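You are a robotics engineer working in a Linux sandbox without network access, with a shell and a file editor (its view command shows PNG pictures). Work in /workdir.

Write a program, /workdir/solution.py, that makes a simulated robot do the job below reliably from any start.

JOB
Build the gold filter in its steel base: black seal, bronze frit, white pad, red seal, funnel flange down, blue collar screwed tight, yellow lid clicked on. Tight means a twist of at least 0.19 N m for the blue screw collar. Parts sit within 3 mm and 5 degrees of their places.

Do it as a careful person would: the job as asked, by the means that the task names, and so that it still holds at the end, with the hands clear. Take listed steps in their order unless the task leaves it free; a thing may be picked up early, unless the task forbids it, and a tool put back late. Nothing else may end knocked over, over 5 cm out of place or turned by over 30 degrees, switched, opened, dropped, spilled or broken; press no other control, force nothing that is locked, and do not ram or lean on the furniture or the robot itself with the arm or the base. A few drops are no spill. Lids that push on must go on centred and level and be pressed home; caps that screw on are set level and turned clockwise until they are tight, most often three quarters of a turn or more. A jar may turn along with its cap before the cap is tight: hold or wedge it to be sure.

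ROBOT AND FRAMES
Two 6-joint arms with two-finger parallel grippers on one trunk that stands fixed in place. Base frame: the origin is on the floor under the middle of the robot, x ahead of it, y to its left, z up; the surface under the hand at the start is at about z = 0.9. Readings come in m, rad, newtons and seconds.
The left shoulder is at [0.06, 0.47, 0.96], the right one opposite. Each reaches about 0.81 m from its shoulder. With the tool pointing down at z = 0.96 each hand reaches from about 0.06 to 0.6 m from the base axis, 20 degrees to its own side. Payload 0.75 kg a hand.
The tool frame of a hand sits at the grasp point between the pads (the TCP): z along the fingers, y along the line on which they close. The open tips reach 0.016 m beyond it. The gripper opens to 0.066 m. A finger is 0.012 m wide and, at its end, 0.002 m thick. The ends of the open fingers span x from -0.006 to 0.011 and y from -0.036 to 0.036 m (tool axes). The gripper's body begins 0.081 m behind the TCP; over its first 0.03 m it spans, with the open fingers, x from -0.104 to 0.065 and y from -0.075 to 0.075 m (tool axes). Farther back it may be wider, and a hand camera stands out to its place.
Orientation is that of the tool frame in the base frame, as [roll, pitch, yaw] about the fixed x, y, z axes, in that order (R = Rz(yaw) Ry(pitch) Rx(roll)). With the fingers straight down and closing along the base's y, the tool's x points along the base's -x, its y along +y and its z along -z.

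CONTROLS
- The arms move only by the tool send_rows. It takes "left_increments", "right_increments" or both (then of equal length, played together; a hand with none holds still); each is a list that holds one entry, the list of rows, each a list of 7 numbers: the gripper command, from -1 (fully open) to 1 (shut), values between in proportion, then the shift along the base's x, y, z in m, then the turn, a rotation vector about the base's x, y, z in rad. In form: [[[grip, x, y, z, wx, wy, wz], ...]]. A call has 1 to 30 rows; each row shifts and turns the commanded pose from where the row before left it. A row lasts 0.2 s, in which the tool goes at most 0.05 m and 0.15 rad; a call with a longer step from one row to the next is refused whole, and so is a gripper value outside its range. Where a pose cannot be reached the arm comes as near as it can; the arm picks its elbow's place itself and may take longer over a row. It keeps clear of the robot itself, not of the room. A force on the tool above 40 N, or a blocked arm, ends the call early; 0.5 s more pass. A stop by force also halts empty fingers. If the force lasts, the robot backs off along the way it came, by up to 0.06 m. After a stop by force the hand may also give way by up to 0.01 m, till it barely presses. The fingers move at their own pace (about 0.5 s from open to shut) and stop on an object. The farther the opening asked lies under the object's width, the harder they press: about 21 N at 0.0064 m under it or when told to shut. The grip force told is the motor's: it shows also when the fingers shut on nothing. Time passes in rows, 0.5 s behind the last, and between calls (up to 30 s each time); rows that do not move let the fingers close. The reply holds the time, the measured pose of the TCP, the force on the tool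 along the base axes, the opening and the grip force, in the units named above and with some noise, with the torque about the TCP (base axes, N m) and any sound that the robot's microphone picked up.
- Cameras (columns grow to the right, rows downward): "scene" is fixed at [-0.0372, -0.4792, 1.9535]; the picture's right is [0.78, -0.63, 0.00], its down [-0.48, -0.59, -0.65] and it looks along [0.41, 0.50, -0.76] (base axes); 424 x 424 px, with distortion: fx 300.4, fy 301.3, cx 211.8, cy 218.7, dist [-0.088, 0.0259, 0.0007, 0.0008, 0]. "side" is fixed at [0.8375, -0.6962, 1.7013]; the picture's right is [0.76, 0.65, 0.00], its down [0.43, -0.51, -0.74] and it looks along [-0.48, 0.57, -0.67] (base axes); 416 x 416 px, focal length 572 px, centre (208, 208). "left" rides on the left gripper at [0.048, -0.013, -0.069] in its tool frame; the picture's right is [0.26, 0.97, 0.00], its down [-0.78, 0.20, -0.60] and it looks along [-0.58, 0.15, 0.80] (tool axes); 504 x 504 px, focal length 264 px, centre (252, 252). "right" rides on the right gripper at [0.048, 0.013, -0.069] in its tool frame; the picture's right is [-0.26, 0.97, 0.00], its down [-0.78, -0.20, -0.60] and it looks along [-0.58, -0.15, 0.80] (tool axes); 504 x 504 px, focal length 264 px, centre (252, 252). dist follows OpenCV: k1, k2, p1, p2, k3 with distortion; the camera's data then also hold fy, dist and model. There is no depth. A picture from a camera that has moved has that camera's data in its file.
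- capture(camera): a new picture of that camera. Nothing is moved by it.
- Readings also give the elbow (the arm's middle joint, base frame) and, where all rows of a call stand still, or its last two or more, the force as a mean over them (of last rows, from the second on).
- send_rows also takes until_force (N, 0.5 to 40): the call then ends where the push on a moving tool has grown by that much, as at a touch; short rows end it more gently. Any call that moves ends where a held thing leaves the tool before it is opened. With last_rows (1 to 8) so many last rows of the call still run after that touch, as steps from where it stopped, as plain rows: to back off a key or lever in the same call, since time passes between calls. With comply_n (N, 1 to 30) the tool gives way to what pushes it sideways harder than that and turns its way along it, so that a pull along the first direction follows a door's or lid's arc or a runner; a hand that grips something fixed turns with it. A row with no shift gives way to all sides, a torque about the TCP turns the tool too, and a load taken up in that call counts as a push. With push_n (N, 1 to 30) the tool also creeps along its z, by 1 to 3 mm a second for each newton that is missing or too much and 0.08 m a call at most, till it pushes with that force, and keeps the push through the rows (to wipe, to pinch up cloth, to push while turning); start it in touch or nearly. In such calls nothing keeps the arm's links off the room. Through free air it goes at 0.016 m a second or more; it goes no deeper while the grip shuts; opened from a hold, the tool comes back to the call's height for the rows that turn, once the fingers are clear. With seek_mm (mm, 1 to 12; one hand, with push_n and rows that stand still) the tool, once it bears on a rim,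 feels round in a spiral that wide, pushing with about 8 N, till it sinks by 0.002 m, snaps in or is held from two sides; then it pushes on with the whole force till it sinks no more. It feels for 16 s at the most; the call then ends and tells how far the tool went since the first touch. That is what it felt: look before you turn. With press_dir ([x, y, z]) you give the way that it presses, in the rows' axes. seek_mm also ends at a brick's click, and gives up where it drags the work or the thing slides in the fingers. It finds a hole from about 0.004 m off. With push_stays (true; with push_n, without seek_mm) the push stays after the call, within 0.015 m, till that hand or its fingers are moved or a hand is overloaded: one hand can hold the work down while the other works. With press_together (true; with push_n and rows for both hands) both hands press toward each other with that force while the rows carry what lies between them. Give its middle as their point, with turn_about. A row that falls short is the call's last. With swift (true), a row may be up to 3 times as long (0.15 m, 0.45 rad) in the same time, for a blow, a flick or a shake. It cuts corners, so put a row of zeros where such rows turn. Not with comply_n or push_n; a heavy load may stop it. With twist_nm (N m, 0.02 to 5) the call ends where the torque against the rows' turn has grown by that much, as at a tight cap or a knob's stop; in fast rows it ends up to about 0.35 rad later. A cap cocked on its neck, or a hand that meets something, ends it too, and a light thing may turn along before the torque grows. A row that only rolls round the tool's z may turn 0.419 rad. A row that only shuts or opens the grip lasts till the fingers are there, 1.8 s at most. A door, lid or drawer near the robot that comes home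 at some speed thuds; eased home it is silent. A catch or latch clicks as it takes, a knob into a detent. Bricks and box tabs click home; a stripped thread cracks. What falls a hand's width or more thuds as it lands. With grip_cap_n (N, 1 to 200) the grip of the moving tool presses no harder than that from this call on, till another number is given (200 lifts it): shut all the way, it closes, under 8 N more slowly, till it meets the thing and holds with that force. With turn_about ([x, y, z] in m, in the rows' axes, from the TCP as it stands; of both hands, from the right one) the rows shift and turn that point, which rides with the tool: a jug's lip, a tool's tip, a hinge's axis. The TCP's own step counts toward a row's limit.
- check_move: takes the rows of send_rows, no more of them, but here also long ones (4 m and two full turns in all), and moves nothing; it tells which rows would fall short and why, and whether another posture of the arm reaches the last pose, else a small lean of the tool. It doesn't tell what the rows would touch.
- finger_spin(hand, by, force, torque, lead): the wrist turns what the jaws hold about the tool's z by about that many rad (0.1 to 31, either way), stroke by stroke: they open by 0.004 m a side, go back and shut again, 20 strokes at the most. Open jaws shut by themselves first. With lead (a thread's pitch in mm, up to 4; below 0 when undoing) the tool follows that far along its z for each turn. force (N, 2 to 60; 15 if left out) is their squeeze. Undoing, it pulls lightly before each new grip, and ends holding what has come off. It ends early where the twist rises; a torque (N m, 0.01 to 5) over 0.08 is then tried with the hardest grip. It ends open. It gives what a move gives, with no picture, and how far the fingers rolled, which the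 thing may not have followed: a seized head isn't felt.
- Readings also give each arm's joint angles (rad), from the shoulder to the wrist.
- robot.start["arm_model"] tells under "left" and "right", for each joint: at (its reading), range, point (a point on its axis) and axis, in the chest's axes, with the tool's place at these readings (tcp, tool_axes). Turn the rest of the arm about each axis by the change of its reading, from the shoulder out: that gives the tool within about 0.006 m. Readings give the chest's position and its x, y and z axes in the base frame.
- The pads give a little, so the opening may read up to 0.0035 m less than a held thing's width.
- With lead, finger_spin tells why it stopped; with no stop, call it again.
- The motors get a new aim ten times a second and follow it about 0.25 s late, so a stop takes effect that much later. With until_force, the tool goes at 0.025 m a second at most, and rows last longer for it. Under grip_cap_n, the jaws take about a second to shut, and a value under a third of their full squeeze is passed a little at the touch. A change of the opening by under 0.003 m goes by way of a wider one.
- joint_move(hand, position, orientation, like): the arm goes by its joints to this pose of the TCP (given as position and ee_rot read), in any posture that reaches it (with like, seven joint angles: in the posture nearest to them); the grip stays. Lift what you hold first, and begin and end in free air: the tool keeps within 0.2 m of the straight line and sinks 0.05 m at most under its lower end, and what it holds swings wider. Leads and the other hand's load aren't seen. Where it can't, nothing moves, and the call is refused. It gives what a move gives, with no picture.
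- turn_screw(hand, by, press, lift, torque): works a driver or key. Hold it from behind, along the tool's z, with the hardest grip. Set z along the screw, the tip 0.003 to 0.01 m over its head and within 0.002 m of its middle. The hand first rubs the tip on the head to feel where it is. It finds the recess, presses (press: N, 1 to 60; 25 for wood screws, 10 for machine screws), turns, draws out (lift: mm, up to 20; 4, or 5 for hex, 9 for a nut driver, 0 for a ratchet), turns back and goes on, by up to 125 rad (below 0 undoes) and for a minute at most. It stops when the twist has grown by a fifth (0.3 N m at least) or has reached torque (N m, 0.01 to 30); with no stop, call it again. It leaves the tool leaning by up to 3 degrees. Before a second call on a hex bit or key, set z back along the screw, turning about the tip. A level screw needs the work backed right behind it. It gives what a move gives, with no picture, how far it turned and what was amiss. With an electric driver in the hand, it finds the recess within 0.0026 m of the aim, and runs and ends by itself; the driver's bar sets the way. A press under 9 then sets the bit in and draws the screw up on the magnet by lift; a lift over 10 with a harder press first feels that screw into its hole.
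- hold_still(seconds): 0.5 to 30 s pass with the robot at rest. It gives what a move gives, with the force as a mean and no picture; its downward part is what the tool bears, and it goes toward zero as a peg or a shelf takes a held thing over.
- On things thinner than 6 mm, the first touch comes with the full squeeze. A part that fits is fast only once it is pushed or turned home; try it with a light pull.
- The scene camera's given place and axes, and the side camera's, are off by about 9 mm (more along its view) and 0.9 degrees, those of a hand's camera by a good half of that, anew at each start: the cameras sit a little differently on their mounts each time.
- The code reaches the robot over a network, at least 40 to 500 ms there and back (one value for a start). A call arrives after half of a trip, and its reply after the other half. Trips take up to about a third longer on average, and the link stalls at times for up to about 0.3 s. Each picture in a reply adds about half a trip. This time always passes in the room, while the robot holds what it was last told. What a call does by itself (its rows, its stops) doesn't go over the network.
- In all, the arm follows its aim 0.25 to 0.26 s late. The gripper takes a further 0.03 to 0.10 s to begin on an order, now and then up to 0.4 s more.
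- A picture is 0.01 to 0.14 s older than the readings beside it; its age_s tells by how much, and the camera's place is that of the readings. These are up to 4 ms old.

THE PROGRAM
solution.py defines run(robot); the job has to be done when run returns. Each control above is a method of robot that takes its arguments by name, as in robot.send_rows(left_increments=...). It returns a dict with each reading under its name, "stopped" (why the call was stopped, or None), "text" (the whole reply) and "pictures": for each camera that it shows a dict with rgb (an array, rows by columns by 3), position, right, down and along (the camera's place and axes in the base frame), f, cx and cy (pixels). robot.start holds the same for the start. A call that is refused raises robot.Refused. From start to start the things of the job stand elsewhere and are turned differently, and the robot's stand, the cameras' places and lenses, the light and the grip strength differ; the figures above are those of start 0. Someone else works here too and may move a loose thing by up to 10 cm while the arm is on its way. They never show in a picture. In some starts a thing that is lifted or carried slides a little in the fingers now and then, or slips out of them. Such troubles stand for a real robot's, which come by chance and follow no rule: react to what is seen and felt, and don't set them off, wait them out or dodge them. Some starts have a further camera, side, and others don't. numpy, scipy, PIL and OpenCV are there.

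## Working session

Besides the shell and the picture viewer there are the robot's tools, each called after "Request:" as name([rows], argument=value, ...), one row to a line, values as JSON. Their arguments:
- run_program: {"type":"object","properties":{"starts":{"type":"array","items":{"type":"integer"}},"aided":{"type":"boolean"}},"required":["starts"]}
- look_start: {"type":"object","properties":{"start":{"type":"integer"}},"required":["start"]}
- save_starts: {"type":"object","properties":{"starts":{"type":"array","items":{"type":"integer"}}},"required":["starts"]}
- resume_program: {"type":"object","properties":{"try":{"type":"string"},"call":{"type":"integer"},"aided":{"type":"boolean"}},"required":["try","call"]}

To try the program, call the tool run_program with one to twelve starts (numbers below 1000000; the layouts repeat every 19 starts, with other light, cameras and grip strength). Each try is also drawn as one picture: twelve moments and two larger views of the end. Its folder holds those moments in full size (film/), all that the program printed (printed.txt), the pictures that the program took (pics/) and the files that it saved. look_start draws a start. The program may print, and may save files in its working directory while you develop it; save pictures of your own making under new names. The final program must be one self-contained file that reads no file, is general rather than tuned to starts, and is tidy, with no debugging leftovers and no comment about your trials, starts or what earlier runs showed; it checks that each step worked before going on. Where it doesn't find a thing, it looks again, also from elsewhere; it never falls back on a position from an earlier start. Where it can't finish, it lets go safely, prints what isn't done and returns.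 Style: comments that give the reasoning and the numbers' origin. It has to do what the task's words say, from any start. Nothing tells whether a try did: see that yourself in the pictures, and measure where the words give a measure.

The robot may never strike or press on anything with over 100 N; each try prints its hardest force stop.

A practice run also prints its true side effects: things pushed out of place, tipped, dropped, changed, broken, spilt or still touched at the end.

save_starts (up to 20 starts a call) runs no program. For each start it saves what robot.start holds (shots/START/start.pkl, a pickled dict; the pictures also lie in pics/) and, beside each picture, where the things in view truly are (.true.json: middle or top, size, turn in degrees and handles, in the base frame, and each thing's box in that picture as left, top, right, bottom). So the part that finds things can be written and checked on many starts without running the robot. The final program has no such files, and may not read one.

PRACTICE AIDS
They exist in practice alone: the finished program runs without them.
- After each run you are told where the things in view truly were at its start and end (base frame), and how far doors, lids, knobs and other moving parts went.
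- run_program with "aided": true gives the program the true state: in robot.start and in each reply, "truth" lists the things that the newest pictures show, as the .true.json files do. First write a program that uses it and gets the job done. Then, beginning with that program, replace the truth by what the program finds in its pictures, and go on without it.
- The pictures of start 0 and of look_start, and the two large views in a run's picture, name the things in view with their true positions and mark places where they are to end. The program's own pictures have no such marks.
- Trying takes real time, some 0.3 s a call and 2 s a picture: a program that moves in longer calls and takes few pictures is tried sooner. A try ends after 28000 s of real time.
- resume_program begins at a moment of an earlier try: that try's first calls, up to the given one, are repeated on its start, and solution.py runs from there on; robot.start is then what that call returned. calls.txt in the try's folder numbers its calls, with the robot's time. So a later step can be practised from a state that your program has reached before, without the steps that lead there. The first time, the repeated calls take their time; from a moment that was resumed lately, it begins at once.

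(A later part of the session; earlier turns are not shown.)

```bash
cd /workdir && cat src/d_arm.py src/e_world.py
```

```text
# ---------------------------------------------------------------- the arms

JOINTS = [0, 1, 3, 4, 5, 6]      # the readings list seven angles; the third is a placeholder
ELBOW, ROLL = 2, 5
# Friction lets a joint rest this far (rad) behind its command; measured by reversing each joint.
PLAY = np.array([1.5, 11, 6, 1.5, 1.5, 2]) * 1e-3
SINKING = np.array([0, 1, 1, 0, 0, 0])       # the way in which the joints lag while the hand presses down
FULL_OPENING = 0.066
OPEN, SHUT = -1.0, 1.0


def grip_for(opening):
    return float(np.clip(1 - 2 * opening / FULL_OPENING, OPEN, SHUT))


def pushing(force):
    return {"push_n": force, "press_dir": [0, 0, -1]}


def camera_axes(data):
    return Rotation.from_matrix(np.column_stack([data["right"], data["down"], data["along"]])).as_matrix()


class Arm:
    """One arm. Poses are true ones as far as they are known: of the readings plus their estimated errors."""

    def __init__(self, robot, side):
        self.robot, self.side = robot, side
        start = robot.start
        model = start["arm_model"][side]
        chest, turned = np.array(start["chest position"]), np.array(start["chest axes"]).T
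        self.at = np.array(model["at"])[JOINTS]
        self.axis = unit(np.array(model["axis"])[JOINTS] @ turned.T)
        self.point = np.array(model["point"])[JOINTS] @ turned.T + chest
        self.tcp = turned @ model["tcp"] + chest
        self.tool = Rotation.from_matrix(turned @ np.array(model["tool_axes"]).T).as_matrix()
        self.limits = np.array(model["range"])[JOINTS]
        self.shoulder = self.point[1]
        self.wrist = (self.point[4] - self.tcp) @ self.tool
        self.span = np.linalg.norm(self.point[ELBOW] - self.shoulder) + np.linalg.norm(self.point[4] - self.point[ELBOW])
        self.offset = np.zeros(6)        # the readings' lasting error
        self.flex = np.zeros(6)          # and the part of it that changes with the posture
        self.grip = OPEN
        self.width = None                # of the part in the fingers
        self.bench = None                # the bench's colour in this hand's camera
        self.heard = []
        self.bumps = []                  # poses at which the hand has met something unforeseen
        self.read(start)
        self.command = self.last_seen_from = self.joints
        self.mount = self.given_mount = self.mount_in(start["pictures"][side])

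    def read(self, reply):
        self.reply = reply
        self.joints = np.array(reply[self.side + "_joint angles"])[JOINTS]
        self.match(np.array(reply[self.side + "_position"]),
                   Rotation.from_euler("xyz", reply[self.side + "_ee_rot"]).as_matrix())
        self.opening = reply[self.side + "_gripper_width"]
        self.heard += [line for line in reply["text"].splitlines() if line.startswith("heard")]

    def match(self, place, axes):
        """Brings the angles in line with a pose of the tool, which is told with more digits than they are."""
        at, turned, spins, pivots = self.forward(self.joints)
        lever = 0.1                      # a radian counts as much as this many metres
        J = np.hstack([np.cross(spins, at - pivots), lever * spins]).T
        miss = np.r_[place - at, lever * rotvec(axes @ turned.T)]
        self.joints = self.joints + np.linalg.solve(J.T @ J + 0.02 ** 2 * np.eye(6), J.T @ miss)

    def mount_in(self, data):
        """The camera's place and axes in the tool frame, going by a picture's data and the present readings."""
        place, axes = self.forward(self.joints)[:2]
        return (data["position"] - place) @ axes, axes.T @ camera_axes(data)

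    def forward(self, joints):
        """Place and axes of the tool at these angles, with each joint's axis and a point on it."""
        R, t = np.eye(3), np.zeros(3)
        axes, points = [], []
        for axis, point, turn in zip(self.axis, self.point, joints - self.at):
            axes.append(R @ axis)
            points.append(R @ point + t)
            step = rot(axis * turn)
            t = t + R @ (point - step @ point)
            R = R @ step
        return R @ self.tcp + t, R @ self.tool, np.array(axes), np.array(points)

    def true(self, joints=None):
        return self.forward((self.joints if joints is None else joints) + self.offset + self.flex)

    def pose(self, point=(0, 0, 0)):
        """Where a point of the tool frame is now, and the tool's axes."""
        place, axes = self.true()[:2]
        return place + axes @ point, axes

    def solve(self, place, axes, point=(0, 0, 0), near=None):
        """The readings at which a point of the tool frame has this pose; None if it is out of reach."""
        if np.linalg.norm(place + axes @ (self.wrist - point) - self.shoulder) > self.span - 1 * MM:
            return None
        joints = (self.joints if near is None else near).copy()
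        for _ in range(50):
            at, turned, spins, pivots = self.true(joints)
            at = at + turned @ point
            miss = np.r_[place - at, rotvec(axes @ turned.T)]
            if abs(miss).max() < 1e-5:
                inside = (joints > self.limits[:, 0] + 0.05) & (joints < self.limits[:, 1] - 0.05)
                return joints if inside.all() else None
            J = np.hstack([np.cross(spins, at - pivots), spins]).T
            step = np.linalg.solve(J.T @ J + 1e-6 * np.eye(6), J.T @ miss)
            joints += step * min(1, 0.3 / abs(step).max())
            joints[ELBOW] = max(joints[ELBOW], 0.05)
        return None

    def heading(self, place):
        return float(np.arctan2(*(place - self.shoulder)[1::-1]))

    def posture(self, place, axes):
        """Angles to start solving from: the arm turned to the place, elbow up, wrist down."""
        heading = self.heading(place)
        facing = np.arctan2(axes[1, 1], axes[0, 1]) - np.pi / 2
        return np.array([heading, 0.5, 1.0, 0, 1.2, (heading - facing + np.pi) % (2 * np.pi) - np.pi])

    def rows(self, commands):
        """The rows that lead through these commanded angles."""
        poses = [self.forward(command)[:2] for command in commands]
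        return [[self.grip, *(b[0] - a[0]), *rotvec(b[1] @ a[1].T)] for a, b in zip(poses, poses[1:])]

    def send(self, rows, **options):
        """Plays these rows. Returns whether they ran to their end; a stop that was not asked for is a setback."""
        try:
            self.read(self.robot.send_rows(**{self.side + "_increments": [np.array(rows, float).tolist()]}, **options))
        except self.robot.Refused as refusal:
            raise Setback(refusal) from None
        stopped = self.reply["stopped"]
        if stopped or "push_n" in options:
            self.command = self.joints + SINKING * PLAY
        if self.width is not None and not self.holds(self.width):
            self.width = None
            raise Setback("it slipped out of the fingers")
        if stopped and not {"twist_nm", "seek_mm"} & set(options):
            self.bumps.append(self.pose())
            raise Setback(stopped)
        return not stopped

    def holds(self, width):
        # The pads give by up to 3.5 mm.
        return -5 * MM < self.opening - width < 2.5 * MM

    def follow(self, path, **options):
        """Goes through these joint readings, a row each. Returns whether it got to their end.

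        A joint that turns back stands still until its command has crossed its play, which would
        bend the path by up to 15 mm. So the play is taken up first, and wherever a joint turns back.
        """
        for first in range(0, len(path), 26):
            before = self.joints
            lag = np.clip((self.command - before) / PLAY, -1, 1)
            commands = [before + lag * PLAY]
            last = before if first == 0 else path[first - 1]
            for k, joints in enumerate(path[first:first + 26]):
                lag = np.where(abs(joints - last) > 3e-4, np.sign(joints - last), lag)
                if k == 0:
                    commands.append(before + lag * PLAY)
                commands.append(joints + lag * PLAY)
                last = joints
            self.command = commands[-1]
            if abs(last - before).max() < 0.03 and not options:
                # The controller overlooks very small steps; a brief roll of the wrist makes it solve anew.
                commands += [self.command + np.eye(6)[ROLL] * turn for turn in (0.04, -0.04, 0)]
            if not self.send(self.rows(commands), **options):
                return False
        return True

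    def line(self, place, axes, point=(0, 0, 0), pace=0.03, start=None):
        """Joint readings along the straight way to a pose, with at most the pace (m) to a row."""
        joints = self.joints if start is None else start
        here, turned = self.true(joints)[:2]
        here = here + turned @ point
        turn = rotvec(axes @ turned.T)
        count = int(max(np.linalg.norm(place - here) / pace, np.linalg.norm(turn) / min(0.11, 8 * pace))) + 1
        path = []
        for share in np.arange(1, count + 1) / count:
            joints = self.solve(here + share * (place - here), rot(share * turn) @ turned, point, joints)
            if joints is None:
                raise Setback(f"the {self.side} arm does not reach {np.round(place, 3)}")
            path.append(joints)
        return path

    def go(self, place, axes, point=(0, 0, 0), pace=0.03, **options):
        return self.follow(self.line(place, axes, point, pace), **options)

    def shift(self, by, pace=0.02, **options):
        place, axes = self.pose()
        return self.go(place + by, axes, pace=pace, **options)

    def settle(self, place, axes, point, sideways, upright):
        """Corrects by the readings till the point is within these distances of the place.

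        The big joints move in jerks of a millimetre or two at the hand, the wrist's in a third of that.
        So once the height is right, the wrist alone mends the rest, for a fraction of a degree of tilt.
        """
        for _ in range(6):
            at, turned, spins, pivots = self.true()
            # In free air the joints' friction reads as 0.2 N m at the most.
            if np.linalg.norm(self.reply[self.side + "_moment"]) > 0.55:
                self.bumps.append((at, turned))
                raise Setback("the hand is up against something")
            at = at + turned @ point
            miss = place - at
            if abs(miss[2]) > upright or flat(miss) > 3.5 * MM or np.linalg.norm(rotvec(axes @ turned.T)) > 2 * DEG:
                self.go(place, axes, point, pace=0.01)
            elif flat(miss) > sideways:
                J = np.cross(spins, at - pivots).T[:2]
                ease = np.array([0.02, 0, 0, 1, 1, 0])
                self.follow([self.joints + 0.8 * ease * (J.T @ np.linalg.solve(J * ease @ J.T, miss[:2]))])
            else:
                return

    def press(self, force, rows=8, **options):
        """Lets the tool sink until it presses down with this force."""
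        self.send([[self.grip, 0, 0, 0, 0, 0, 0]] * rows, **pushing(force), **options)

    def set_grip(self, grip, **options):
        self.grip, self.width = grip, None
        self.send([[grip, 0, 0, 0, 0, 0, 0]], **options)

    def capture(self, at_rest=False):
        """A picture. The joints creep on after a move, so their readings are renewed from the camera's place."""
        if at_rest:
            self.read(self.robot.hold_still(seconds=1.5))
        data = self.robot.capture(camera=self.side)["pictures"][self.side]
        if at_rest:
            self.given_mount = self.mount_in(data)
        axes = camera_axes(data) @ self.given_mount[1].T
        self.match(data["position"] - axes @ self.given_mount[0], axes)
        return Picture(data, self.joints, self.opening)


# ---------------------------------------------------------------- what is where

OFFSET_SPREAD = 2.0 * DEG        # per joint: the hand is "2 to 6 degrees" from its reading
FLEX_SPREAD = 0.45 * DEG         # per joint: what is left when lasting offsets are fitted over many postures
TICK_SPREAD = 0.0005             # rad: the encoders count in steps of 0.0015
FIT_FLOOR = np.diag(np.repeat([0.15 * MM, 0.15 * DEG], [3, 2]) ** 2)     # no single fit is trusted more


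class Thing:
    """A part: the middle of its underside and its axes, in the frame of its holder (a hand, the base, or none)."""

    def __init__(self, name, index):
        self.name, self.shape, self.index = name, SHAPES[name], index
        self.place, self.axes = np.zeros(3), np.eye(3)
        self.holder, self.known = None, False
        self.level = (BENCH + PEDESTAL * (name in DISCS), 0.5 * MM)      # where to look for it, and the doubt

    def lose(self):
        """Forgets the part's place. It may now lie on the bench or on something low."""
        self.holder, self.known = None, False
        self.level = (BENCH + PEDESTAL / 2 * (self.name in DISCS), 8 * MM)

    def pose(self, point=(0, 0, 0)):
        """Where a point of the part is in the robot's base frame, and the part's axes."""
        place = self.place + self.axes @ point
        if self.holder is None:
            return place, self.axes
        at, turned = self.holder.pose(place)
        return at, turned @ self.axes


class World:
    """A Kalman filter over both arms' joint errors and each part's place and tilt."""

    def __init__(self, arms):
        self.arms = arms
        self.offsets = {arm: 12 * k + np.arange(6) for k, arm in enumerate(arms)}
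        self.things = {name: Thing(name, 12 * len(arms) + 5 * k + np.arange(5)) for k, name in enumerate(SHAPES)}
        self.base = self.things["base"]
        spread = np.tile(np.repeat([OFFSET_SPREAD, FLEX_SPREAD], 6), len(arms))
        self.P = np.diag(np.r_[spread, np.zeros(5 * len(SHAPES))] ** 2)

    def put(self, thing, place, axes, sideways, upright, tilt, holder=None):
        """Starts a part's estimate afresh at this pose (base frame), with these doubts."""
        if holder is not None:
            at, turned = holder.pose()
            place, axes = (place - at) @ turned, turned.T @ axes
        thing.place, thing.axes, thing.holder, thing.known = np.array(place), np.array(axes), holder, True
        self.P[thing.index, :] = self.P[:, thing.index] = 0
        self.doubt(thing, sideways, upright, tilt)

    def doubt(self, thing, sideways, upright, tilt):
        self.P[thing.index, thing.index] += np.array([sideways, sideways, upright, tilt, tilt]) ** 2

    def prepare(self, arm, picture):
        """Lets the flex drift with the move since the arm's last picture, and places the camera."""
        moved = np.linalg.norm(picture.joints - arm.last_seen_from)
        arm.last_seen_from = picture.joints
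        kept = np.exp(-(moved / 0.8) ** 2)
        flex = self.offsets[arm] + 6
        arm.flex = arm.flex * kept
        self.P[flex, :] *= kept
        self.P[:, flex] *= kept
        self.P[flex, flex] += (1 - kept ** 2) * FLEX_SPREAD ** 2 + TICK_SPREAD ** 2
        mask_fingers(picture, arm.mount)
        self.aim(arm, picture)

    @staticmethod
    def aim(arm, picture):
        place, axes = arm.true(picture.joints)[:2]
        picture.eye, picture.axes = place + axes @ arm.mount[0], axes @ arm.mount[1]

    def laden(self, thing):
        """The part's shape, partly hidden by what sits on it."""
        shape = thing.shape.held if thing.holder in self.arms else thing.shape
        for other in self.things.values():
            if other.holder is thing:
                shape = shape.carrying(other.shape, other.place[2])
        return shape

    def others(self, thing):
        """The shapes and poses of the other parts that may hide it."""
        place = thing.pose()[0]
        near = [(other.shape, *other.pose()) for other in self.things.values() if other.known
                and thing not in (other, other.holder) and not (other.name in DISCS and other.holder is self.base)]
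        return [item for item in near if flat(item[1] - place) < 0.15]

    def sensitivity(self, arm, picture, thing):
        """How the part's pose, as this camera sees it, changes with the filter's state."""
        place, axes = thing.pose()

        def turning(spins, pivots):
            return np.hstack([np.cross(spins, place - pivots), spins @ axes[:, :2]]).T

        H = np.zeros((5, len(self.P)))
        H[:, thing.index] = np.eye(5)
        holder = thing.holder
        if holder is not None:
            H[:3, thing.index[:3]] = holder.pose()[1]
        if isinstance(holder, Thing):
            H[:3, holder.index[:3]] = np.eye(3)
            H[:, holder.index[3:]] = turning(holder.axes.T[:2], holder.place)
        if holder is not arm:
            H[:, self.offsets[arm]] = H[:, self.offsets[arm] + 6] = -turning(*arm.true(picture.joints)[2:])
        return H

    def measure(self, arm, picture, thing, tilts=((0, 0),), hint=None):
        """The best fit of a part near its expected pose, or near a hinted place. The filter is left as it is."""
        place, axes = thing.pose()
        H = self.sensitivity(arm, picture, thing)
        S = H @ self.P @ H.T + FIT_FLOOR
        sight = place - picture.eye
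        distance = np.linalg.norm(sight)
        sideways = np.eye(3) - np.outer(sight, sight) / distance ** 2
        across = 3 * np.sqrt(np.linalg.eigvalsh(sideways @ S[:3, :3] @ sideways)[-1]) * picture.f / distance
        along = 3 * np.sqrt(sight @ S[:3, :3] @ sight) / distance
        shape, others = self.laden(thing), self.others(thing) if hint is None else ()
        # Only the bench is a known background; a part in the hand or on the base may lie against anything.
        lenience = 0 if thing.holder is None else 0.5
        fits = []
        for tilt in tilts:
            best = hint if hint is not None else search(picture, shape, place, tilted(axes, tilt),
                                                        np.clip(across, 3, 45), min(along, 0.12 * distance), others)[1]
            start = np.r_[best - place, tilt + S[3:, :3] @ np.linalg.solve(S[:3, :3], best - place)]
            fits.append(Fit(picture, shape, place, axes, S, start, others, lenience))
        if hint is None and np.linalg.norm(best - place) > 1.5 * MM:
            fits.append(Fit(picture, shape, place, axes, S, np.zeros(5), others, lenience))
        fit = max(fits, key=lambda f: f.support - 0.01 * f.surprise)
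        fit.sensitivity, fit.expected = H, S
        return fit

    def accept(self, arm, picture, fit):
        gain = self.P @ fit.sensitivity.T @ np.linalg.inv(fit.expected)
        self.P -= gain @ (fit.expected - fit.covariance) @ gain.T
        self.P = (self.P + self.P.T) / 2
        step = gain @ fit.correction
        for each, index in self.offsets.items():
            each.offset, each.flex = each.offset + step[index], each.flex + step[index + 6]
        for thing in self.things.values():
            thing.place, thing.axes = thing.place + step[thing.index[:3]], tilted(thing.axes, step[thing.index[3:]])
        self.aim(arm, picture)

    def track(self, arm, picture, thing, in_view=0.35, support=0.6, **options):
        """Looks for a part where it is expected, and learns from it if it is there."""
        fit = self.measure(arm, picture, thing, **options)
        seen = fit.in_view > in_view and fit.support > support and fit.surprise < 6
        if seen:
            self.accept(arm, picture, fit)
        return seen

    def discover(self, arm, picture, thing):
        """Looks for a part all over the picture."""
        level, level_doubt = thing.level
        # The base's well or the collar's hole can pass for a part that has no colour of its own.
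        taken = [other for other in self.things.values() if other.known and other is not thing
                 and other.holder is None and thing.name not in COLOURFUL]
        for place in candidates(picture, self.laden(thing), level)[:4]:
            ray = place - picture.eye
            standing = picture.eye + ray * (level - picture.eye[2]) / ray[2]
            if any(flat(standing - other.place) < 0.8 * (thing.shape.radius + other.shape.radius) for other in taken):
                continue
            was_known = thing.known
            if not was_known:
                self.put(thing, standing, np.eye(3), 0.01, level_doubt, 0.2 * DEG)
            if self.track(arm, picture, thing, 0.7, hint=place):
                return True
            thing.known = was_known
        return False
```

```bash
cd /workdir && cat src/f_job.py
```

```text
# ---------------------------------------------------------------- finding, picking and carrying

RIM, WELL_FLOOR = 60 * MM, 44 * MM           # heights on the base
SEARCH_ORDER = COLOURFUL + ("black seal", "base", "white pad", "funnel")     # the surest first
VIEWING = BENCH + 0.21           # from this height a hand's camera takes in about 0.4 m of the bench
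# Further views, as (y, the hand's tilt in degrees): along the bench, and towards its back and its front.
VIEWS = [(0.02, 20), (0.2, 15), (-0.07, 20), (-0.26, 15), (-0.18, 28), (-0.34, 0), (-0.1, -5), (0.1, -5), (0.12, 28), (0.26, 5)]

# For each part: the height at which it is gripped, its width there, the point of the tool that goes there,
# and the squeeze (N). The discs are taken by the very tips, which cannot follow them into the well.
GRIPS = {name: (SHAPES[name].height / 2, 37 * MM, np.array([4.5, 0, 13]) * MM, 8) for name in DISCS}
GRIPS["funnel"] = (42 * MM, 40 * MM, np.array([3.5, 0, 10]) * MM, 20)
GRIPS["collar"] = (10 * MM, 57 * MM, np.array([3.5, 0, 11]) * MM, 20)
GRIPS["lid"] = (8 * MM, 47 * MM, np.array([4.5, 0, 12.5]) * MM, 20)
TIP_CORNER = np.array([7, 0, 16]) * MM       # the lowest part of a tilted fingertip


def block(x, y, z):
    """Points all over a box with these bounds (mm), at most 15 mm apart."""
    steps = [np.linspace(low, high, int((high - low) / 15) + 2) for low, high in (x, y, z)]
    return np.stack(np.meshgrid(*steps), -1).reshape(-1, 3) * MM


# Points to keep clear of things: the open fingers, their rail, the cameras' brackets across it, and the wrist.
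HAND = np.vstack([finger_points(np.linspace(a, b, 8), side, FULL_OPENING)
                  for side in (1, -1) for a, b in ((TIP_OUTER, (26, 40, -55)), (TIP_FAR, (-30, 38, -62)))]
                 + [block((-40, 35), (-75, 75), (-125, -81)), block((-104, 65), (-30, 30), (-125, -81)),
                    block((-45, 45), (-40, 40), (-190, -140))])


class Handler:
    """Finding, picking and carrying."""

    def __init__(self, robot):
        self.robot = robot
        self.right, self.left = Arm(robot, "right"), Arm(robot, "left")
        self.arms = [self.right, self.left]
        self.world = World(self.arms)
        self.things = self.world.things
        self.base = self.things["base"]
        self.arm = None                  # the one at work
        self.picture = None              # its latest
        self.source = None               # where the held part was taken from, and the hand's heading there
        self.tilt = None                 # the hand's tilt
        self.post = None                 # the corner of the hood that the hands must stay clear of

    # -- looking

    def look(self, *things, **options):
        """Takes a picture and tracks these parts in it. Returns which of them were seen."""
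        self.picture = self.arm.capture()
        self.world.prepare(self.arm, self.picture)
        return [self.track(thing, **options) for thing in things]

    def track(self, thing, **options):
        return self.world.track(self.arm, self.picture, thing, **options)

    def take_stock(self, picture):
        """Tracks or discovers every loose part in a view from above."""
        self.picture = picture
        self.world.prepare(self.arm, picture)
        for name in SEARCH_ORDER:
            thing = self.things[name]
            if thing.holder is None and not (thing.known and self.track(thing, in_view=0.7)):
                self.world.discover(self.arm, picture, thing)

    def view_from(self, y, tilt):
        self.call(self.left if y > 0 else self.right)
        self.rise()
        axes = tool_axes(0, tilt * DEG)
        self.arm.go(self.raised(np.array([0.33, y, VIEWING]), axes, 0, 0.25), axes)

    def survey(self):
        for y in (-0.16, 0.1):
            self.view_from(y, 10)
            arm = self.arm
            picture = arm.capture(at_rest=True)
            first = Picture(self.robot.start["pictures"][arm.side], arm.last_seen_from, picture.opening)
            arm.mount = fit_mount([picture, first], *arm.given_mount)
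            self.take_stock(first)
            self.take_stock(picture)
            arm.bench = find_bench(picture)[0]
        self.post = find_post(picture)
        self.sweep(list(self.things.values()), VIEWS)

    def sweep(self, wanted, views):
        """Looks over the bench from one place after another until these parts are found."""
        for view in views:
            if all(thing.known for thing in wanted):
                return
            self.view_from(*view)
            self.take_stock(self.arm.capture())
        missing = [thing.name for thing in wanted if not thing.known]
        if missing:
            raise Trouble("not found: " + ", ".join(missing))

    def find_again(self, thing):
        """Looks for a lost part near the hand first, then all over the bench."""
        y = np.clip(self.arm.pose()[0][1], -0.3, 0.25)
        self.sweep([thing], [(y, 10), (y, -8)] + sorted(VIEWS, key=lambda view: abs(view[0] - y)))

    # -- getting about

    def held(self):
        return next((thing for thing in self.things.values() if thing.holder is self.arm), None)

    def cruise(self):
        """The tool's height for crossing the bench: what hangs lowest stays 35 mm over the tallest part."""
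        standing = [thing for thing in self.things.values() if thing.known and thing.holder not in self.arms]
        tallest = max([BENCH + RIM] + [thing.pose()[0][2] + thing.shape.height for thing in standing])
        hang = self.arm.pose()[0][2] - self.held().pose()[0][2] if self.held() else 0
        return tallest + 0.035 + max(hang, 0.02)

    def park(self):
        place = np.array([0.24, 0.38 if self.arm is self.left else -0.38, BENCH + 0.24])
        self.rise()
        self.arm.go(place, tool_axes(self.arm.heading(place), 0))

    def call(self, arm):
        """One arm works at a time; the other waits at its side."""
        if self.arm is not arm:
            self.arm = self.left if arm is self.right else self.right
            self.park()
            self.arm = arm

    def raised(self, place, axes, height, bend=0.5):
        """The tool's place at this height over another, drawn in towards the shoulder till the elbow has this bend."""
        inward = unit((self.arm.shoulder - place) * (1, 1, 0))
        for back in np.arange(0, 0.2, 0.01):
            above = np.r_[place[:2], max(height, place[2])] + inward * back
            joints = self.arm.solve(above, axes, near=self.arm.posture(above, axes))
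            if joints is not None and joints[ELBOW] > bend:
                return above
        raise Trouble(f"the {self.arm.side} arm cannot get above {np.round(place, 3)}")

    def way_up(self):
        """The stops from here to the height for crossing, straight up at first."""
        (place, axes), cruise = self.arm.pose(), self.cruise()
        return [(self.raised(place, axes, height), axes) for height in (min(place[2] + 0.04, cruise), cruise)
                if place[2] < cruise - 0.01]

    def through(self, stops, pace=0.03):
        path = []
        for stop in stops:
            path += self.arm.line(*stop, pace=pace, start=path[-1] if path else None)
        self.arm.follow(path)

    def rise(self):
        self.through(self.way_up())

    def travel(self, place, axes, height):
        """Over everything to the given height above a pose of the tool."""
        goal = self.raised(place, axes, height)
        stops = [(goal, axes)]
        if flat(goal - self.arm.pose()[0]) > 0.03:
            stops = self.way_up() + [(self.raised(place, axes, self.cruise()), axes)] + stops
        self.through(stops)

    # -- planning a grip

    def assembly(self):
        return [thing for thing in self.things.values() if self.base in (thing, thing.holder)]

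    def clearance(self, place, axes, but):
        """How far the hand stays from the other parts and the hood's post at this pose."""
        points = place + HAND @ axes.T
        least = 1.0 if self.post is None else (self.post - points[:, :2]).max(1).min()
        for thing in self.things.values():
            if thing.known and thing not in but:
                at = thing.pose()[0]
                # The base's spout stands out to 72 mm, in a direction that is not tracked.
                for radius, top in ([(0.072, 0.018), (0.05, 0.028), (0.024, RIM)] if thing is self.base
                                    else [(thing.shape.radius, thing.shape.height)]):
                    beside, over = np.linalg.norm((points - at)[:, :2], axis=1) - radius, points[:, 2] - at[2] - top
                    least = min(least, np.maximum(beside, over).min())
        return least

    def strain(self, arm, places, axes, point, but):
        """What speaks against bringing a point of the tool to these places, which lie over one another."""
        postures = [arm.solve(place, axes, point, arm.posture(place, axes)) for place in places]
        bend = min(0 if joints is None else joints[ELBOW] for joints in postures)
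        # An elbow bent by 0.55 rad has 2 cm of reach in hand; under 0.85 rad, fine moves grow coarse.
        if bend < 0.55:
            return np.inf
        place = places[0] - axes @ point
        bumps = sum(flat(at - place) < 0.04 and angle(turned[:, 1], axes[:, 1]) < 25 * DEG for at, turned in arm.bumps)
        return 1.5 * max(0, 0.85 - bend) + 100 * max(0, 0.015 - self.clearance(place, axes, but)) + 2 * bumps

    def best_heading(self, arm, places, tilt, point, but):
        """(cost, heading) for bringing a point of the tool to these places."""
        best = (np.inf, None)
        for swerve in np.array([0, 15, -15, 30, -30, 50, -50, 75, -75]) * DEG:
            if abs(swerve) / 4 < best[0]:
                heading = arm.heading(places[0]) + swerve
                cost = abs(swerve) / 4 + self.strain(arm, places, tool_axes(heading, tilt), point, but)
                if cost < best[0]:
                    best = (cost, heading)
        return best

    def heading_at_base(self, arm, thing, tilt, heights):
        height, _, point, _ = GRIPS[thing.name]
        places = [self.base.pose((0, 0, z + height))[0] for z in heights]
        return self.best_heading(arm, places, tilt, point, self.assembly() + [thing])

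    def plan(self, thing, heights):
        """Arm, tilt and heading to pick a part with, so that its underside can then be at these heights over the base.

        The part has to stay level, so the tilt that the farther of the two places needs holds for both.
        """
        height, _, point, _ = GRIPS[thing.name]
        source = thing.pose((0, 0, height))[0]
        best = (np.inf, None)
        for arm in self.arms:
            for tilt in np.arange(0, 53, 4) * DEG:
                cost = tilt + 2 * tilt ** 2 + (arm is not self.arm) * 0.05
                if cost < best[0]:
                    cost += self.heading_at_base(arm, thing, tilt, heights)[0]
                if cost < best[0]:
                    extra, heading = self.best_heading(arm, [source, source + UP * 0.03], tilt, point, [thing])
                    if cost + extra < best[0]:
                        best = (cost + extra, (arm, tilt, heading))
        if best[1] is None:
            raise Trouble(f"neither arm reaches both the {thing.name} and the base")
        return best[1]

    # -- picking

    def pick(self, thing, heights):
        """Takes a part up, with a grip that can bring it to these heights over the base."""
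        height, width, point, squeeze = GRIPS[thing.name]
        arm, self.tilt, heading = self.plan(thing, heights)
        axes = tool_axes(heading, self.tilt)
        top = UP * (thing.shape.height - height)

        def target():
            if not self.look(thing)[0]:
                thing.lose()
                raise Setback("it is not where it was")
            return thing.pose((0, 0, height))[0]

        self.call(arm)
        arm.grip = OPEN
        place = thing.pose((0, 0, height))[0]
        self.travel(place - axes @ point, axes, place[2] + 0.08)
        self.world.doubt(thing, 1 * MM, 0.3 * MM, 0.2 * DEG)
        arm.go(target() + top + UP * 0.02, axes, point, pace=0.02)
        place = target()
        fallen = thing.name in DISCS and abs(thing.place[2] - BENCH - PEDESTAL) > 4 * MM
        if fallen:
            point = TIP_CORNER
        arm.settle(place + top + UP * 0.012, axes, point, 1.5 * MM, 5 * MM)
        arm.go(place, axes, point, pace=0.008)
        for _ in range(4):
            place = target()
            miss = place - arm.pose(point)[0]
            if flat(miss) < 1.2 * MM and abs(miss[2]) < (1.0 if thing.name in DISCS else 2.0) * MM:
                break
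            arm.settle(place, axes, point, 1.0 * MM, 0.9 * MM)
        if fallen:
            # Off its post, a disc leaves no room under it: the tips have to rest on what it lies on.
            arm.press(2, 2)
        self.source = (thing.place, heading)
        arm.set_grip(SHUT, grip_cap_n=squeeze)
        if not arm.holds(width):
            thing.lose()
            raise Setback("the fingers missed it")
        arm.width = width
        # The fingers draw the part into their middle.
        at, turned = arm.pose()
        drawn = turned[:, 1] * ((place - at) @ turned[:, 1])
        self.world.put(thing, thing.place - drawn, thing.axes, 1 * MM, 1 * MM, 3 * DEG, arm)
        arm.shift(UP * 0.025, pace=0.008)
        self.look()
        self.check_hold(thing)

    def check_hold(self, thing):
        """Finds the part in the fingers, in the latest picture. It may have slid or pivoted between the pads.

        A slide along the line of sight hardly spoils the old pose's fit, so both guesses are always tried.
        """
        world, view = self.world, (self.arm, self.picture)
        world.doubt(thing, 0.15 * MM, 0.15 * MM, 0.4 * DEG)
        stayed, sure = world.measure(*view, thing), world.P.copy()
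        world.doubt(thing, 3 * MM, 3 * MM, 8 * DEG)
        pivot = thing.axes[1, :2]
        fit = world.measure(*view, thing, tilts=[pivot * turn * DEG for turn in (0, 8, -8, 16, -16)])
        slid = fit.support >= stayed.support and np.linalg.norm(fit.place - stayed.place) > 1.5 * MM
        if stayed.support > max(0.65, fit.support - 0.1) and stayed.surprise < 4 and not slid:
            fit, world.P = stayed, sure
        if fit.support < 0.6 or fit.in_view < 0.15:
            raise Setback("it is not seen in the fingers")
        world.accept(*view, fit)

    def level_axes(self, thing, heading):
        """The tool's axes that set the held part's axis upright, along the base's."""
        axes = tool_axes(heading, self.tilt)
        return rot(swing(axes @ thing.axes[:, 2], self.base.axes[:, 2])) @ axes

    def put_back(self, thing):
        """Sets the held part down where it was taken from. It may have slid in the fingers, so this goes by touch."""
        place, heading = self.source
        axes = self.level_axes(thing, heading)
        self.travel(place - axes @ thing.place, axes, place[2] - (axes @ thing.place)[2] + 0.025)
        self.arm.settle(place + UP * 0.008, axes, thing.place, 1.5 * MM, 3 * MM)
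        self.arm.press(2)
        self.arm.set_grip(OPEN)
```

```bash
cd /workdir && cat src/g_steps.py
```

```text
# ---------------------------------------------------------------- the steps

# Heights of each part's underside over the bench when it is in place. The four discs make a stack of 12 mm
# on the well's floor; the funnel's spigot stands on that; the collar's ledge closes on the flange.
SEATS = dict(zip(DISCS, WELL_FLOOR + np.cumsum([0] + [SHAPES[name].height for name in DISCS])))
SEATS.update({"funnel": 56 * MM, "collar": 50 * MM, "lid": 108 * MM})
FUNNEL_TOP = 116 * MM
LEDGE = 16 * MM                  # from the collar's underside up to its ledge
COLLAR_LEAN = 5 * DEG            # at 8 degrees the ledge, 4 mm thick, would wedge on the tube
READS_HIGH = 1.2 * MM            # from above, the base's rounded edges make it seem this much lower than it is
THREAD_TOP = 54 * MM             # where the collar rests before it is turned
THREAD = 720 * DEG               # two turns of 2 mm from there to its seat; the twist builds up over the last 25 degrees
TIGHT = 0.19                     # N m, from the task
TWIST_FRICTION = 0.11            # N m: about the most that the wrist reads while the collar turns freely

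# The lowest height to which the hand brings each part, and the height that the part has to get over first.
WAYS_IN = {name: (RIM, RIM + 4 * MM) for name in DISCS}
WAYS_IN.update({"funnel": (SEATS["funnel"], RIM), "collar": (THREAD_TOP, FUNNEL_TOP), "lid": (SEATS["lid"], FUNNEL_TOP)})


class Job(Handler):
    """The seven parts, in their order. Each is picked, set on the base, and then checked and made fast."""

    def __init__(self, robot):
        super().__init__(robot)
        self.funnel = self.things["funnel"]
        self.turned = 0.0                # how far the collar has been screwed on

    def over_base(self, thing):
        """The part's place in the frame of the base, and its tilt against it."""
        place, axes = thing.pose()
        return (place - self.base.place) @ self.base.axes, angle(axes[:, 2], self.base.axes[:, 2])

    def height(self, thing):
        return self.over_base(thing)[0][2]

    def look_at_work(self, but=None):
        """Tracks the base, the tall parts on it and the part in the hand."""
        standing = [thing for thing in self.assembly() if thing.name not in DISCS and thing is not but]
        if not any(self.look(*standing, in_view=0.12)):
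            self.world.doubt(self.base, 6 * MM, 0, 0)
            if not any([self.track(thing, in_view=0.12) for thing in standing]):
                self.base.lose()
                raise Setback("the base is not where it was")
        if self.held():
            self.check_hold(self.held())

    def carry(self, thing, heights):
        """Brings the held part over the base, to the upper of these heights. Returns the hand's heading."""
        self.call(thing.holder)
        heading = self.heading_at_base(self.arm, thing, self.tilt, heights)[1]
        if heading is None:
            raise Setback("this grip does not reach the base")
        axes = self.level_axes(thing, heading)
        above = self.base.pose((0, 0, heights[1] + 0.02))[0] - axes @ thing.place
        self.travel(above, axes, above[2])
        self.world.doubt(self.base, 1 * MM, 0.2 * MM, 0.1 * DEG)
        self.look_at_work()
        self.hover(thing, heading, self.base, heights[1] - 3 * MM, 3 * MM, 5 * MM)
        return heading

    def hover(self, thing, heading, guide, height, sideways, upright, lean=0.0):
        """Holds the part at this height on the axis of the guide (base or funnel), as checked in a picture.

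        A lean lowers the side that is nearer to the arm.
        """
        def target():
            return guide.pose((0, 0, height - (0 if guide is self.base else self.height(guide))))[0]

        for _ in range(5):
            axes = self.level_axes(thing, heading) @ rot([0, -lean, 0])
            self.arm.settle(target(), axes, thing.place, 0.8 * sideways, 0.8 * upright)
            self.look_at_work()
            miss = target() - thing.pose()[0]
            if flat(miss) < sideways and abs(miss[2]) < upright:
                return

    def sink(self, thing, goal):
        """Lowers the held part past this height. Where it catches, it feels for the way under a light push."""
        self.arm.shift(UP * (goal - 2 * MM - self.height(thing)), pace=0.003)
        for options in (None, {}, {"seek_mm": 2.5}, {"seek_mm": 4}):
            if options is not None:
                self.arm.press(8 if options else 5, 5, **options)
            self.world.doubt(thing, 0.3 * MM, 0.5 * MM, 1 * DEG)
            self.look_at_work()
            if self.height(thing) < goal:
                return True
        return False

    def let_go(self, thing, height):
        """Leaves the part on the base, where it is now expected at this height."""
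        self.arm.set_grip(OPEN)
        self.world.put(thing, *self.base.pose((0, 0, height)), 0.7 * MM, 1.5 * MM, 1.5 * DEG, self.base)

    def stand_back(self):
        """Takes the open hand up and back, so that its camera has the whole work in view."""
        place, axes = self.arm.pose()
        stops = [self.raised(place + step, axes, 0, 0.25) for step in (UP * 0.015, (UP - axes[:, 2]) * 0.025)]
        self.through([(stop, axes) for stop in stops], 0.01)

    def inspect(self, thing, heights):
        """Finds a tall part on the base, near one of these heights. Returns its height and whether it is true."""
        for attempt in range(3):
            if attempt:
                self.stand_back()
            self.look_at_work(but=thing)
            for sideways, upright, tilt in ((0.7 * MM, 1.5 * MM, 1.5 * DEG), (3 * MM, 3 * MM, 6 * DEG)):
                for height in heights:
                    self.world.put(thing, *self.base.pose((0, 0, height)), sideways, upright, tilt, self.base)
                    if self.track(thing, in_view=0.2, support=0.7):
                        place, tilt = self.over_base(thing)
                        return place[2] - READS_HIGH, flat(place) < 2.5 * MM and tilt < 4 * DEG
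        thing.lose()
        raise Setback("it is not on the base")

    def take_off(self, thing, why):
        """Counts a part that sits badly as loose, so that it is picked from where it is and set on anew."""
        self.world.put(thing, *thing.pose(), 0.5 * MM, 0.5 * MM, 1 * DEG)
        raise Setback(why)

    def poke(self, point, force, drag=None):
        """Presses the shut fingertips down at a point of the base's frame, and may drag them on from there."""
        arm, tips = self.arm, np.array([3.5, 0, 16]) * MM
        places = [self.base.pose(point + UP * over)[0] for over in (0, 0.03)]
        for tilt in np.arange(0, 53, 4) * DEG:
            heading = self.best_heading(arm, places, tilt, tips, self.assembly())[1]
            if heading is not None:
                break
        else:
            raise Setback("the base is out of reach")
        axes = tool_axes(heading, tilt)
        tips[0] += min(tilt / (10 * DEG), 1) * 4.5 * MM          # tilted, the tips touch with their near corner
        self.travel(places[1] - axes @ tips, axes, 0)
        self.look_at_work()
        arm.set_grip(SHUT, grip_cap_n=200)
        arm.settle(self.base.pose(point + UP * 0.012)[0], axes, tips, 1 * MM, 3 * MM)
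        arm.go(self.base.pose(point + UP * 0.002)[0], axes, tips, pace=0.003)
        arm.press(force, 10)
        place = arm.pose(tips)[0]
        if drag is not None and place[2] > self.base.pose((0, 0, RIM - 3 * MM))[0][2]:
            arm.go(place + drag, axes, tips, pace=0.002, **pushing(4))
        arm.shift(UP * 0.03, pace=0.01)
        arm.set_grip(OPEN)

    # -- discs

    def set_disc(self, thing, heading):
        """The fingers do not fit into the well beside a disc, so it is let go just over the rim."""
        corners = np.vstack([finger_points([TIP_NEAR, TIP_FAR], side, self.arm.opening) for side in (1, -1)])
        overhang = max(0, -((corners - thing.place) @ thing.axes[:, 2]).min())
        self.hover(thing, heading, self.base, RIM + overhang + 2.5 * MM, 0.9 * MM, 1.8 * MM)
        self.let_go(thing, SEATS[thing.name])

    def lie_of(self, thing):
        """The best fit of a disc in the well, lying flat or leaning on the rim; None if it is not there.

        It cannot jam farther down, for even its diagonal is shorter than the well is wide.
        """
        seat, radius = SEATS[thing.name], thing.shape.radius
        poses = [(0, UP * seat, np.eye(3))]
        for turn in np.arange(0, 360, 30) * DEG:
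            for overhang in np.array([0, 3, 8]) * MM:
                side = rot(UP * turn)[:, 0]
                axes = rot(np.cross(side, UP) * np.arcsin((RIM - seat) / (2 * radius - overhang)))
                poses.append((0.05, side * 20 * MM + UP * RIM - axes @ side * (radius - overhang), axes))
        walls = [(self.base.shape, *self.base.pose())]
        doubt = np.diag(np.repeat([0.8 * MM, 2 * DEG], [3, 2]) ** 2)
        # Bare steel may mirror something dark, so the black seal has to show its edges as well as its colour.
        best = (0.5 if thing.name == "black seal" else 0, None)
        for handicap, place, axes in poses:
            place, axes = self.base.pose(place)[0], self.base.axes @ axes
            colour = face_colour(self.picture, thing.shape, place, axes, walls)
            # The well's shade may darken the disc.
            if colour is not None and any(in_range(colour - self.arm.bench + (shade, 0, 0), thing.shape) for shade in (0, 0.5)):
                fit = Fit(self.picture, thing.shape.sunk, place, axes, doubt, np.zeros(5), walls, 1)
                best = max(best, (fit.support - 0.03 * fit.surprise - handicap, fit), key=lambda item: item[0])
        return best[1]

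    def secure_disc(self, thing):
        """A leaning disc is pressed down at its high edge, and drawn off the rim."""
        unseen = 0
        for force in (6, 8, 10, 12, 12, 12):
            self.stand_back()
            self.look_at_work()
            fit = self.lie_of(thing)
            if fit is None:
                unseen += 1
                if unseen == 2:
                    thing.lose()
                    raise Setback("it is not in the well")
                continue
            normal = fit.axes[:, 2] @ self.base.axes
            if angle(normal, UP) < 4.5 * DEG:
                return
            uphill = unit(UP - normal * normal[2])
            top = (fit.place - self.base.place) @ self.base.axes + normal * thing.shape.height
            self.poke(top + uphill * 16 * MM, force, drag=unit(uphill * (1, 1, 0)) * -15 * MM)
        print(f"{thing.name}: may still lean a little; the funnel's seat will tell")

    # -- funnel

    def set_funnel(self, thing, heading):
        for _ in range(3):
            self.hover(thing, heading, self.base, RIM + 5 * MM, 0.9 * MM, 2 * MM)
            if self.sink(thing, RIM - 1 * MM):
                self.arm.press(6, 5)
                self.let_go(thing, SEATS["funnel"])
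                return
        raise Setback("it does not go into the well")

    def secure_funnel(self, thing):
        self.stand_back()
        height, true = self.inspect(thing, [SEATS["funnel"], RIM])
        # On the rim, or on a disc that is askew, it would stand 4 mm high.
        if height > SEATS["funnel"] + 2.2 * MM or not true:
            self.take_off(thing, "it does not stand in the well")

    # -- collar

    def thread_on(self, collar, heading):
        """Brings the collar's ledge over the funnel's top. Returns whether it got past.

        The skirt has 3.7 mm of play round the tube, but the ledge only 0.5 mm, and feeling for the way
        would drag the loose funnel along. So the collar leans: its low side passes the tube with room
        to spare, and is drawn up against it on the way down, which leaves all the play to the high side.
        """
        self.hover(collar, heading, self.funnel, FUNNEL_TOP - LEDGE + 6 * MM, 0.8 * MM, 2 * MM, COLLAR_LEAN)
        top, outward = self.funnel.pose((0, 0, self.funnel.shape.height))[0], rot(UP * heading)[:, 0]
        ledge = collar.place + collar.axes[:, 2] * LEDGE
        leaning, level = self.arm.pose()[1], self.level_axes(collar, heading)
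        self.through([(top + (outward * out - UP * down) * MM, axes, ledge)
                      for out, down, axes in ((-1.5, 2, leaning), (1.5, 6, leaning), (0.5, 11, level))], 0.002)
        self.world.doubt(self.funnel, 0.4 * MM, 0, 1 * DEG)
        self.look_at_work()
        return self.height(collar) < FUNNEL_TOP - LEDGE - 1.5 * MM

    def set_collar(self, thing, heading):
        self.hover(thing, heading, self.funnel, FUNNEL_TOP + 7 * MM, 1.5 * MM, 3 * MM, COLLAR_LEAN)
        if not any(self.thread_on(thing, heading) for _ in range(8)):
            raise Setback("it does not go over the funnel")
        # The tube guides it over the neck better than the soft arm does.
        self.hover(thing, heading, self.base, RIM + 4 * MM, 1 * MM, 3 * MM)
        self.let_go(thing, THREAD_TOP)

    def stroke_range(self, centre, point):
        """The arm and the least tilt with which a hand can swing widely round the collar, and the ends of that swing."""
        for tilt in np.arange(0, 53, 4) * DEG:
            for arm in sorted(self.arms, key=lambda each: each is not self.arm):
                middle = arm.heading(centre)
                for half in np.array([45, 40, 35, 30]) * DEG:
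                    if all(np.isfinite(self.strain(arm, [centre], tool_axes(middle + end, tilt), point, self.assembly()))
                           for end in (half, -half)):
                        return arm, tilt, middle + half, middle - half
        raise Trouble("the collar is out of reach for turning")

    def facing(self):
        """The hand's heading, from its closing line."""
        across = self.arm.pose()[1][:, 1]
        return np.arctan2(-across[0], across[1])

    def arc(self, turn, centre, point, step, start=None):
        """Joint readings that turn the hand about the base's axis, with a point of the tool at this centre."""
        path = [self.arm.joints if start is None else start]
        axes = self.arm.true(path[0])[1]
        for share in np.linspace(0, 1, int(abs(turn) / step) + 2)[1:]:
            path += self.arm.line(centre, rot(self.base.axes[:, 2] * turn * share) @ axes, point, start=path[-1])[-1:]
        return path[1:]

    def grip_collar(self, collar, axes):
        """Comes down round the collar from just over it, and takes it with the hardest grip: it must not slide."""
        arm = self.arm
        height, width, point, _ = GRIPS["collar"]
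        self.look_at_work()
        centre = self.base.pose((0, 0, self.height(collar) + height))[0]
        arm.settle(centre + UP * 0.02, axes, point, 2 * MM, 5 * MM)
        arm.go(centre, axes, point, pace=0.008)
        arm.settle(centre, axes, point, 1 * MM, 2.5 * MM)
        arm.set_grip(SHUT, grip_cap_n=200)
        if not arm.holds(width):
            raise Setback("the fingers missed it")

    def stroke(self, last, twists):
        """Turns the collar clockwise up to the hand's last heading, and notes the twist near the thread's end.

        A push of 5 N starts the thread, and lets the base's friction hold 0.5 N m instead of 0.3.
        """
        arm, point = self.arm, GRIPS["collar"][2]
        free = THREAD - 50 * DEG - self.turned
        while not tight(twists) and self.facing() > last + 5 * DEG:
            before, centre = self.facing(), arm.pose(point)[0]
            if free > 10 * DEG:
                arm.follow(self.arc(-min(free, before - last), centre, point, 0.1), twist_nm=0.3, **pushing(5))
                free = 0
            else:
                arm.send(arm.rows([arm.joints] + self.arc(-6 * DEG, centre, point, 2.1 * DEG)), **pushing(5))
                twists.append(arm.reply[arm.side + "_moment"][2])
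            self.turned += before - self.facing()

    def secure_collar(self, collar):
        height, _, point, _ = GRIPS["collar"]
        self.stand_back()
        resting = THREAD_TOP - (THREAD_TOP - SEATS["collar"]) * min(self.turned / THREAD, 1)
        if self.inspect(collar, [resting, RIM, FUNNEL_TOP - LEDGE, FUNNEL_TOP])[0] > RIM + 5 * MM:
            self.take_off(collar, "it is stuck on the funnel")
        centre = collar.pose((0, 0, height))[0]
        arm, tilt, first, last = self.stroke_range(centre, point)
        axes = tool_axes(first, tilt)
        self.call(arm)
        self.travel(centre - axes @ point, axes, centre[2] + 0.06)
        twists = []
        while True:
            self.grip_collar(collar, axes)
            self.stroke(last, twists)
            arm.set_grip(OPEN)
            self.world.doubt(self.base, 2 * MM, 0.1 * MM, 0.1 * DEG)
            self.world.doubt(collar, 0.3 * MM, 2 * MM, 1 * DEG)
            if tight(twists) or self.turned > THREAD + 120 * DEG:
                break
            # The hand turns back above the collar, where its fingers are 13 mm clear of the tube.
            centre = arm.pose(point)[0] + UP * 0.022
            lift = arm.line(centre, arm.pose()[1], point, pace=0.012)
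            arm.follow(lift + self.arc(first - self.facing(), centre, point, 0.1, lift[-1]))
        self.stand_back()
        height, true = self.inspect(collar, [SEATS["collar"], THREAD_TOP, RIM])
        if not (tight(twists) and true and height < SEATS["collar"] + 2.5 * MM):
            # The count of turns is no longer to be trusted: from here on, feel for the end all the way.
            self.turned = THREAD - 50 * DEG
            raise Setback("it is not screwed home")
        print(f"collar: turned by {self.turned / DEG:.0f} degrees, twist {max(twists):.2f} N m")

    # -- lid

    def clicked(self):
        return any("snap" in line or "click" in line for arm in self.arms for line in arm.heard)

    def set_lid(self, thing, heading):
        for arm in self.arms:
            arm.heard.clear()
        for _ in range(3):
            self.hover(thing, heading, self.funnel, FUNNEL_TOP + 5 * MM, 0.7 * MM, 2 * MM)
            if self.sink(thing, FUNNEL_TOP - 2 * MM):
                # It clicks at 10 to 20 N. The pads bear 15 N at most without sliding; the fingertips can do the rest.
                self.arm.press(12)
                self.let_go(thing, SEATS["lid"])
                return
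        raise Setback("it does not go onto the funnel")

    def secure_lid(self, thing):
        for force in (20, 26, None):
            self.stand_back()
            height, true = self.inspect(thing, [SEATS["lid"], FUNNEL_TOP - 4 * MM, FUNNEL_TOP])
            # Before the click it stands only 1 mm high, so without that sound it is pressed as hard as is safe.
            if true and height < SEATS["lid"] + 2.5 * MM and (self.clicked() or force is None):
                return
            if not true or force is None:
                self.take_off(thing, "it does not click on")
            self.poke(UP * (height + thing.shape.height), force)

    # -- all of it

    def recover(self, thing):
        """Frees the hand after a setback, and settles where the part is to be looked for."""
        if thing.holder is not self.arm:
            self.arm.set_grip(OPEN)
        elif self.base.known and flat(self.over_base(thing)[0]) < 0.03 and (
                self.arm.width is None or self.height(thing) < WAYS_IN[thing.name][1]):
            self.let_go(thing, SEATS[thing.name])
        elif self.arm.width is None:
            self.arm.set_grip(OPEN)
            thing.lose()
        elif self.base.known:
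            self.put_back(thing)
            thing.lose()

    def install(self, thing):
        set_on, secure = {"funnel": (self.set_funnel, self.secure_funnel), "collar": (self.set_collar, self.secure_collar),
                          "lid": (self.set_lid, self.secure_lid)}.get(thing.name, (self.set_disc, self.secure_disc))
        lowest, entry = WAYS_IN[thing.name]
        heights = (lowest, entry + 0.02)
        for attempt in range(8):
            try:
                if attempt:
                    self.recover(thing)
                for each in (self.base, thing):
                    if not each.known:
                        self.find_again(each)
                if thing.holder is None:
                    self.pick(thing, heights)
                if thing.holder is not self.base:
                    set_on(thing, self.carry(thing, heights))
                secure(thing)
                return
            except Setback as setback:
                print(f"{thing.name}: {setback}; trying again")
        raise Trouble(f"the {thing.name} could not be put in place")

    def finish(self):
        """Sets down what a hand still holds, and takes the hands clear."""
        for thing in self.things.values():
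            if thing.holder in self.arms:
                self.call(thing.holder)
                self.base.known = True
                self.recover(thing)
        self.arm.set_grip(OPEN)
        self.park()


def tight(twists):
    """The joints stick and slip, so one high reading proves little: it takes three, or two if one is twice the need."""
    firm = [twist for twist in twists if twist > TIGHT + TWIST_FRICTION]
    return len(firm) >= 3 or (len(firm) == 2 and max(firm) > 2 * TIGHT + TWIST_FRICTION)


def run(robot):
    job = Job(robot)
    waiting = list(SEATS)
    try:
        job.survey()
        while waiting:
            job.install(job.things[waiting[0]])
            waiting.pop(0)
    except (Trouble, Setback) as trouble:
        print(f"Stopped: {trouble}. Not done: {', '.join(waiting)}.")
    try:
        job.finish()
    except (Trouble, Setback) as trouble:
        print(f"The hand could not be parked: {trouble}.")
```

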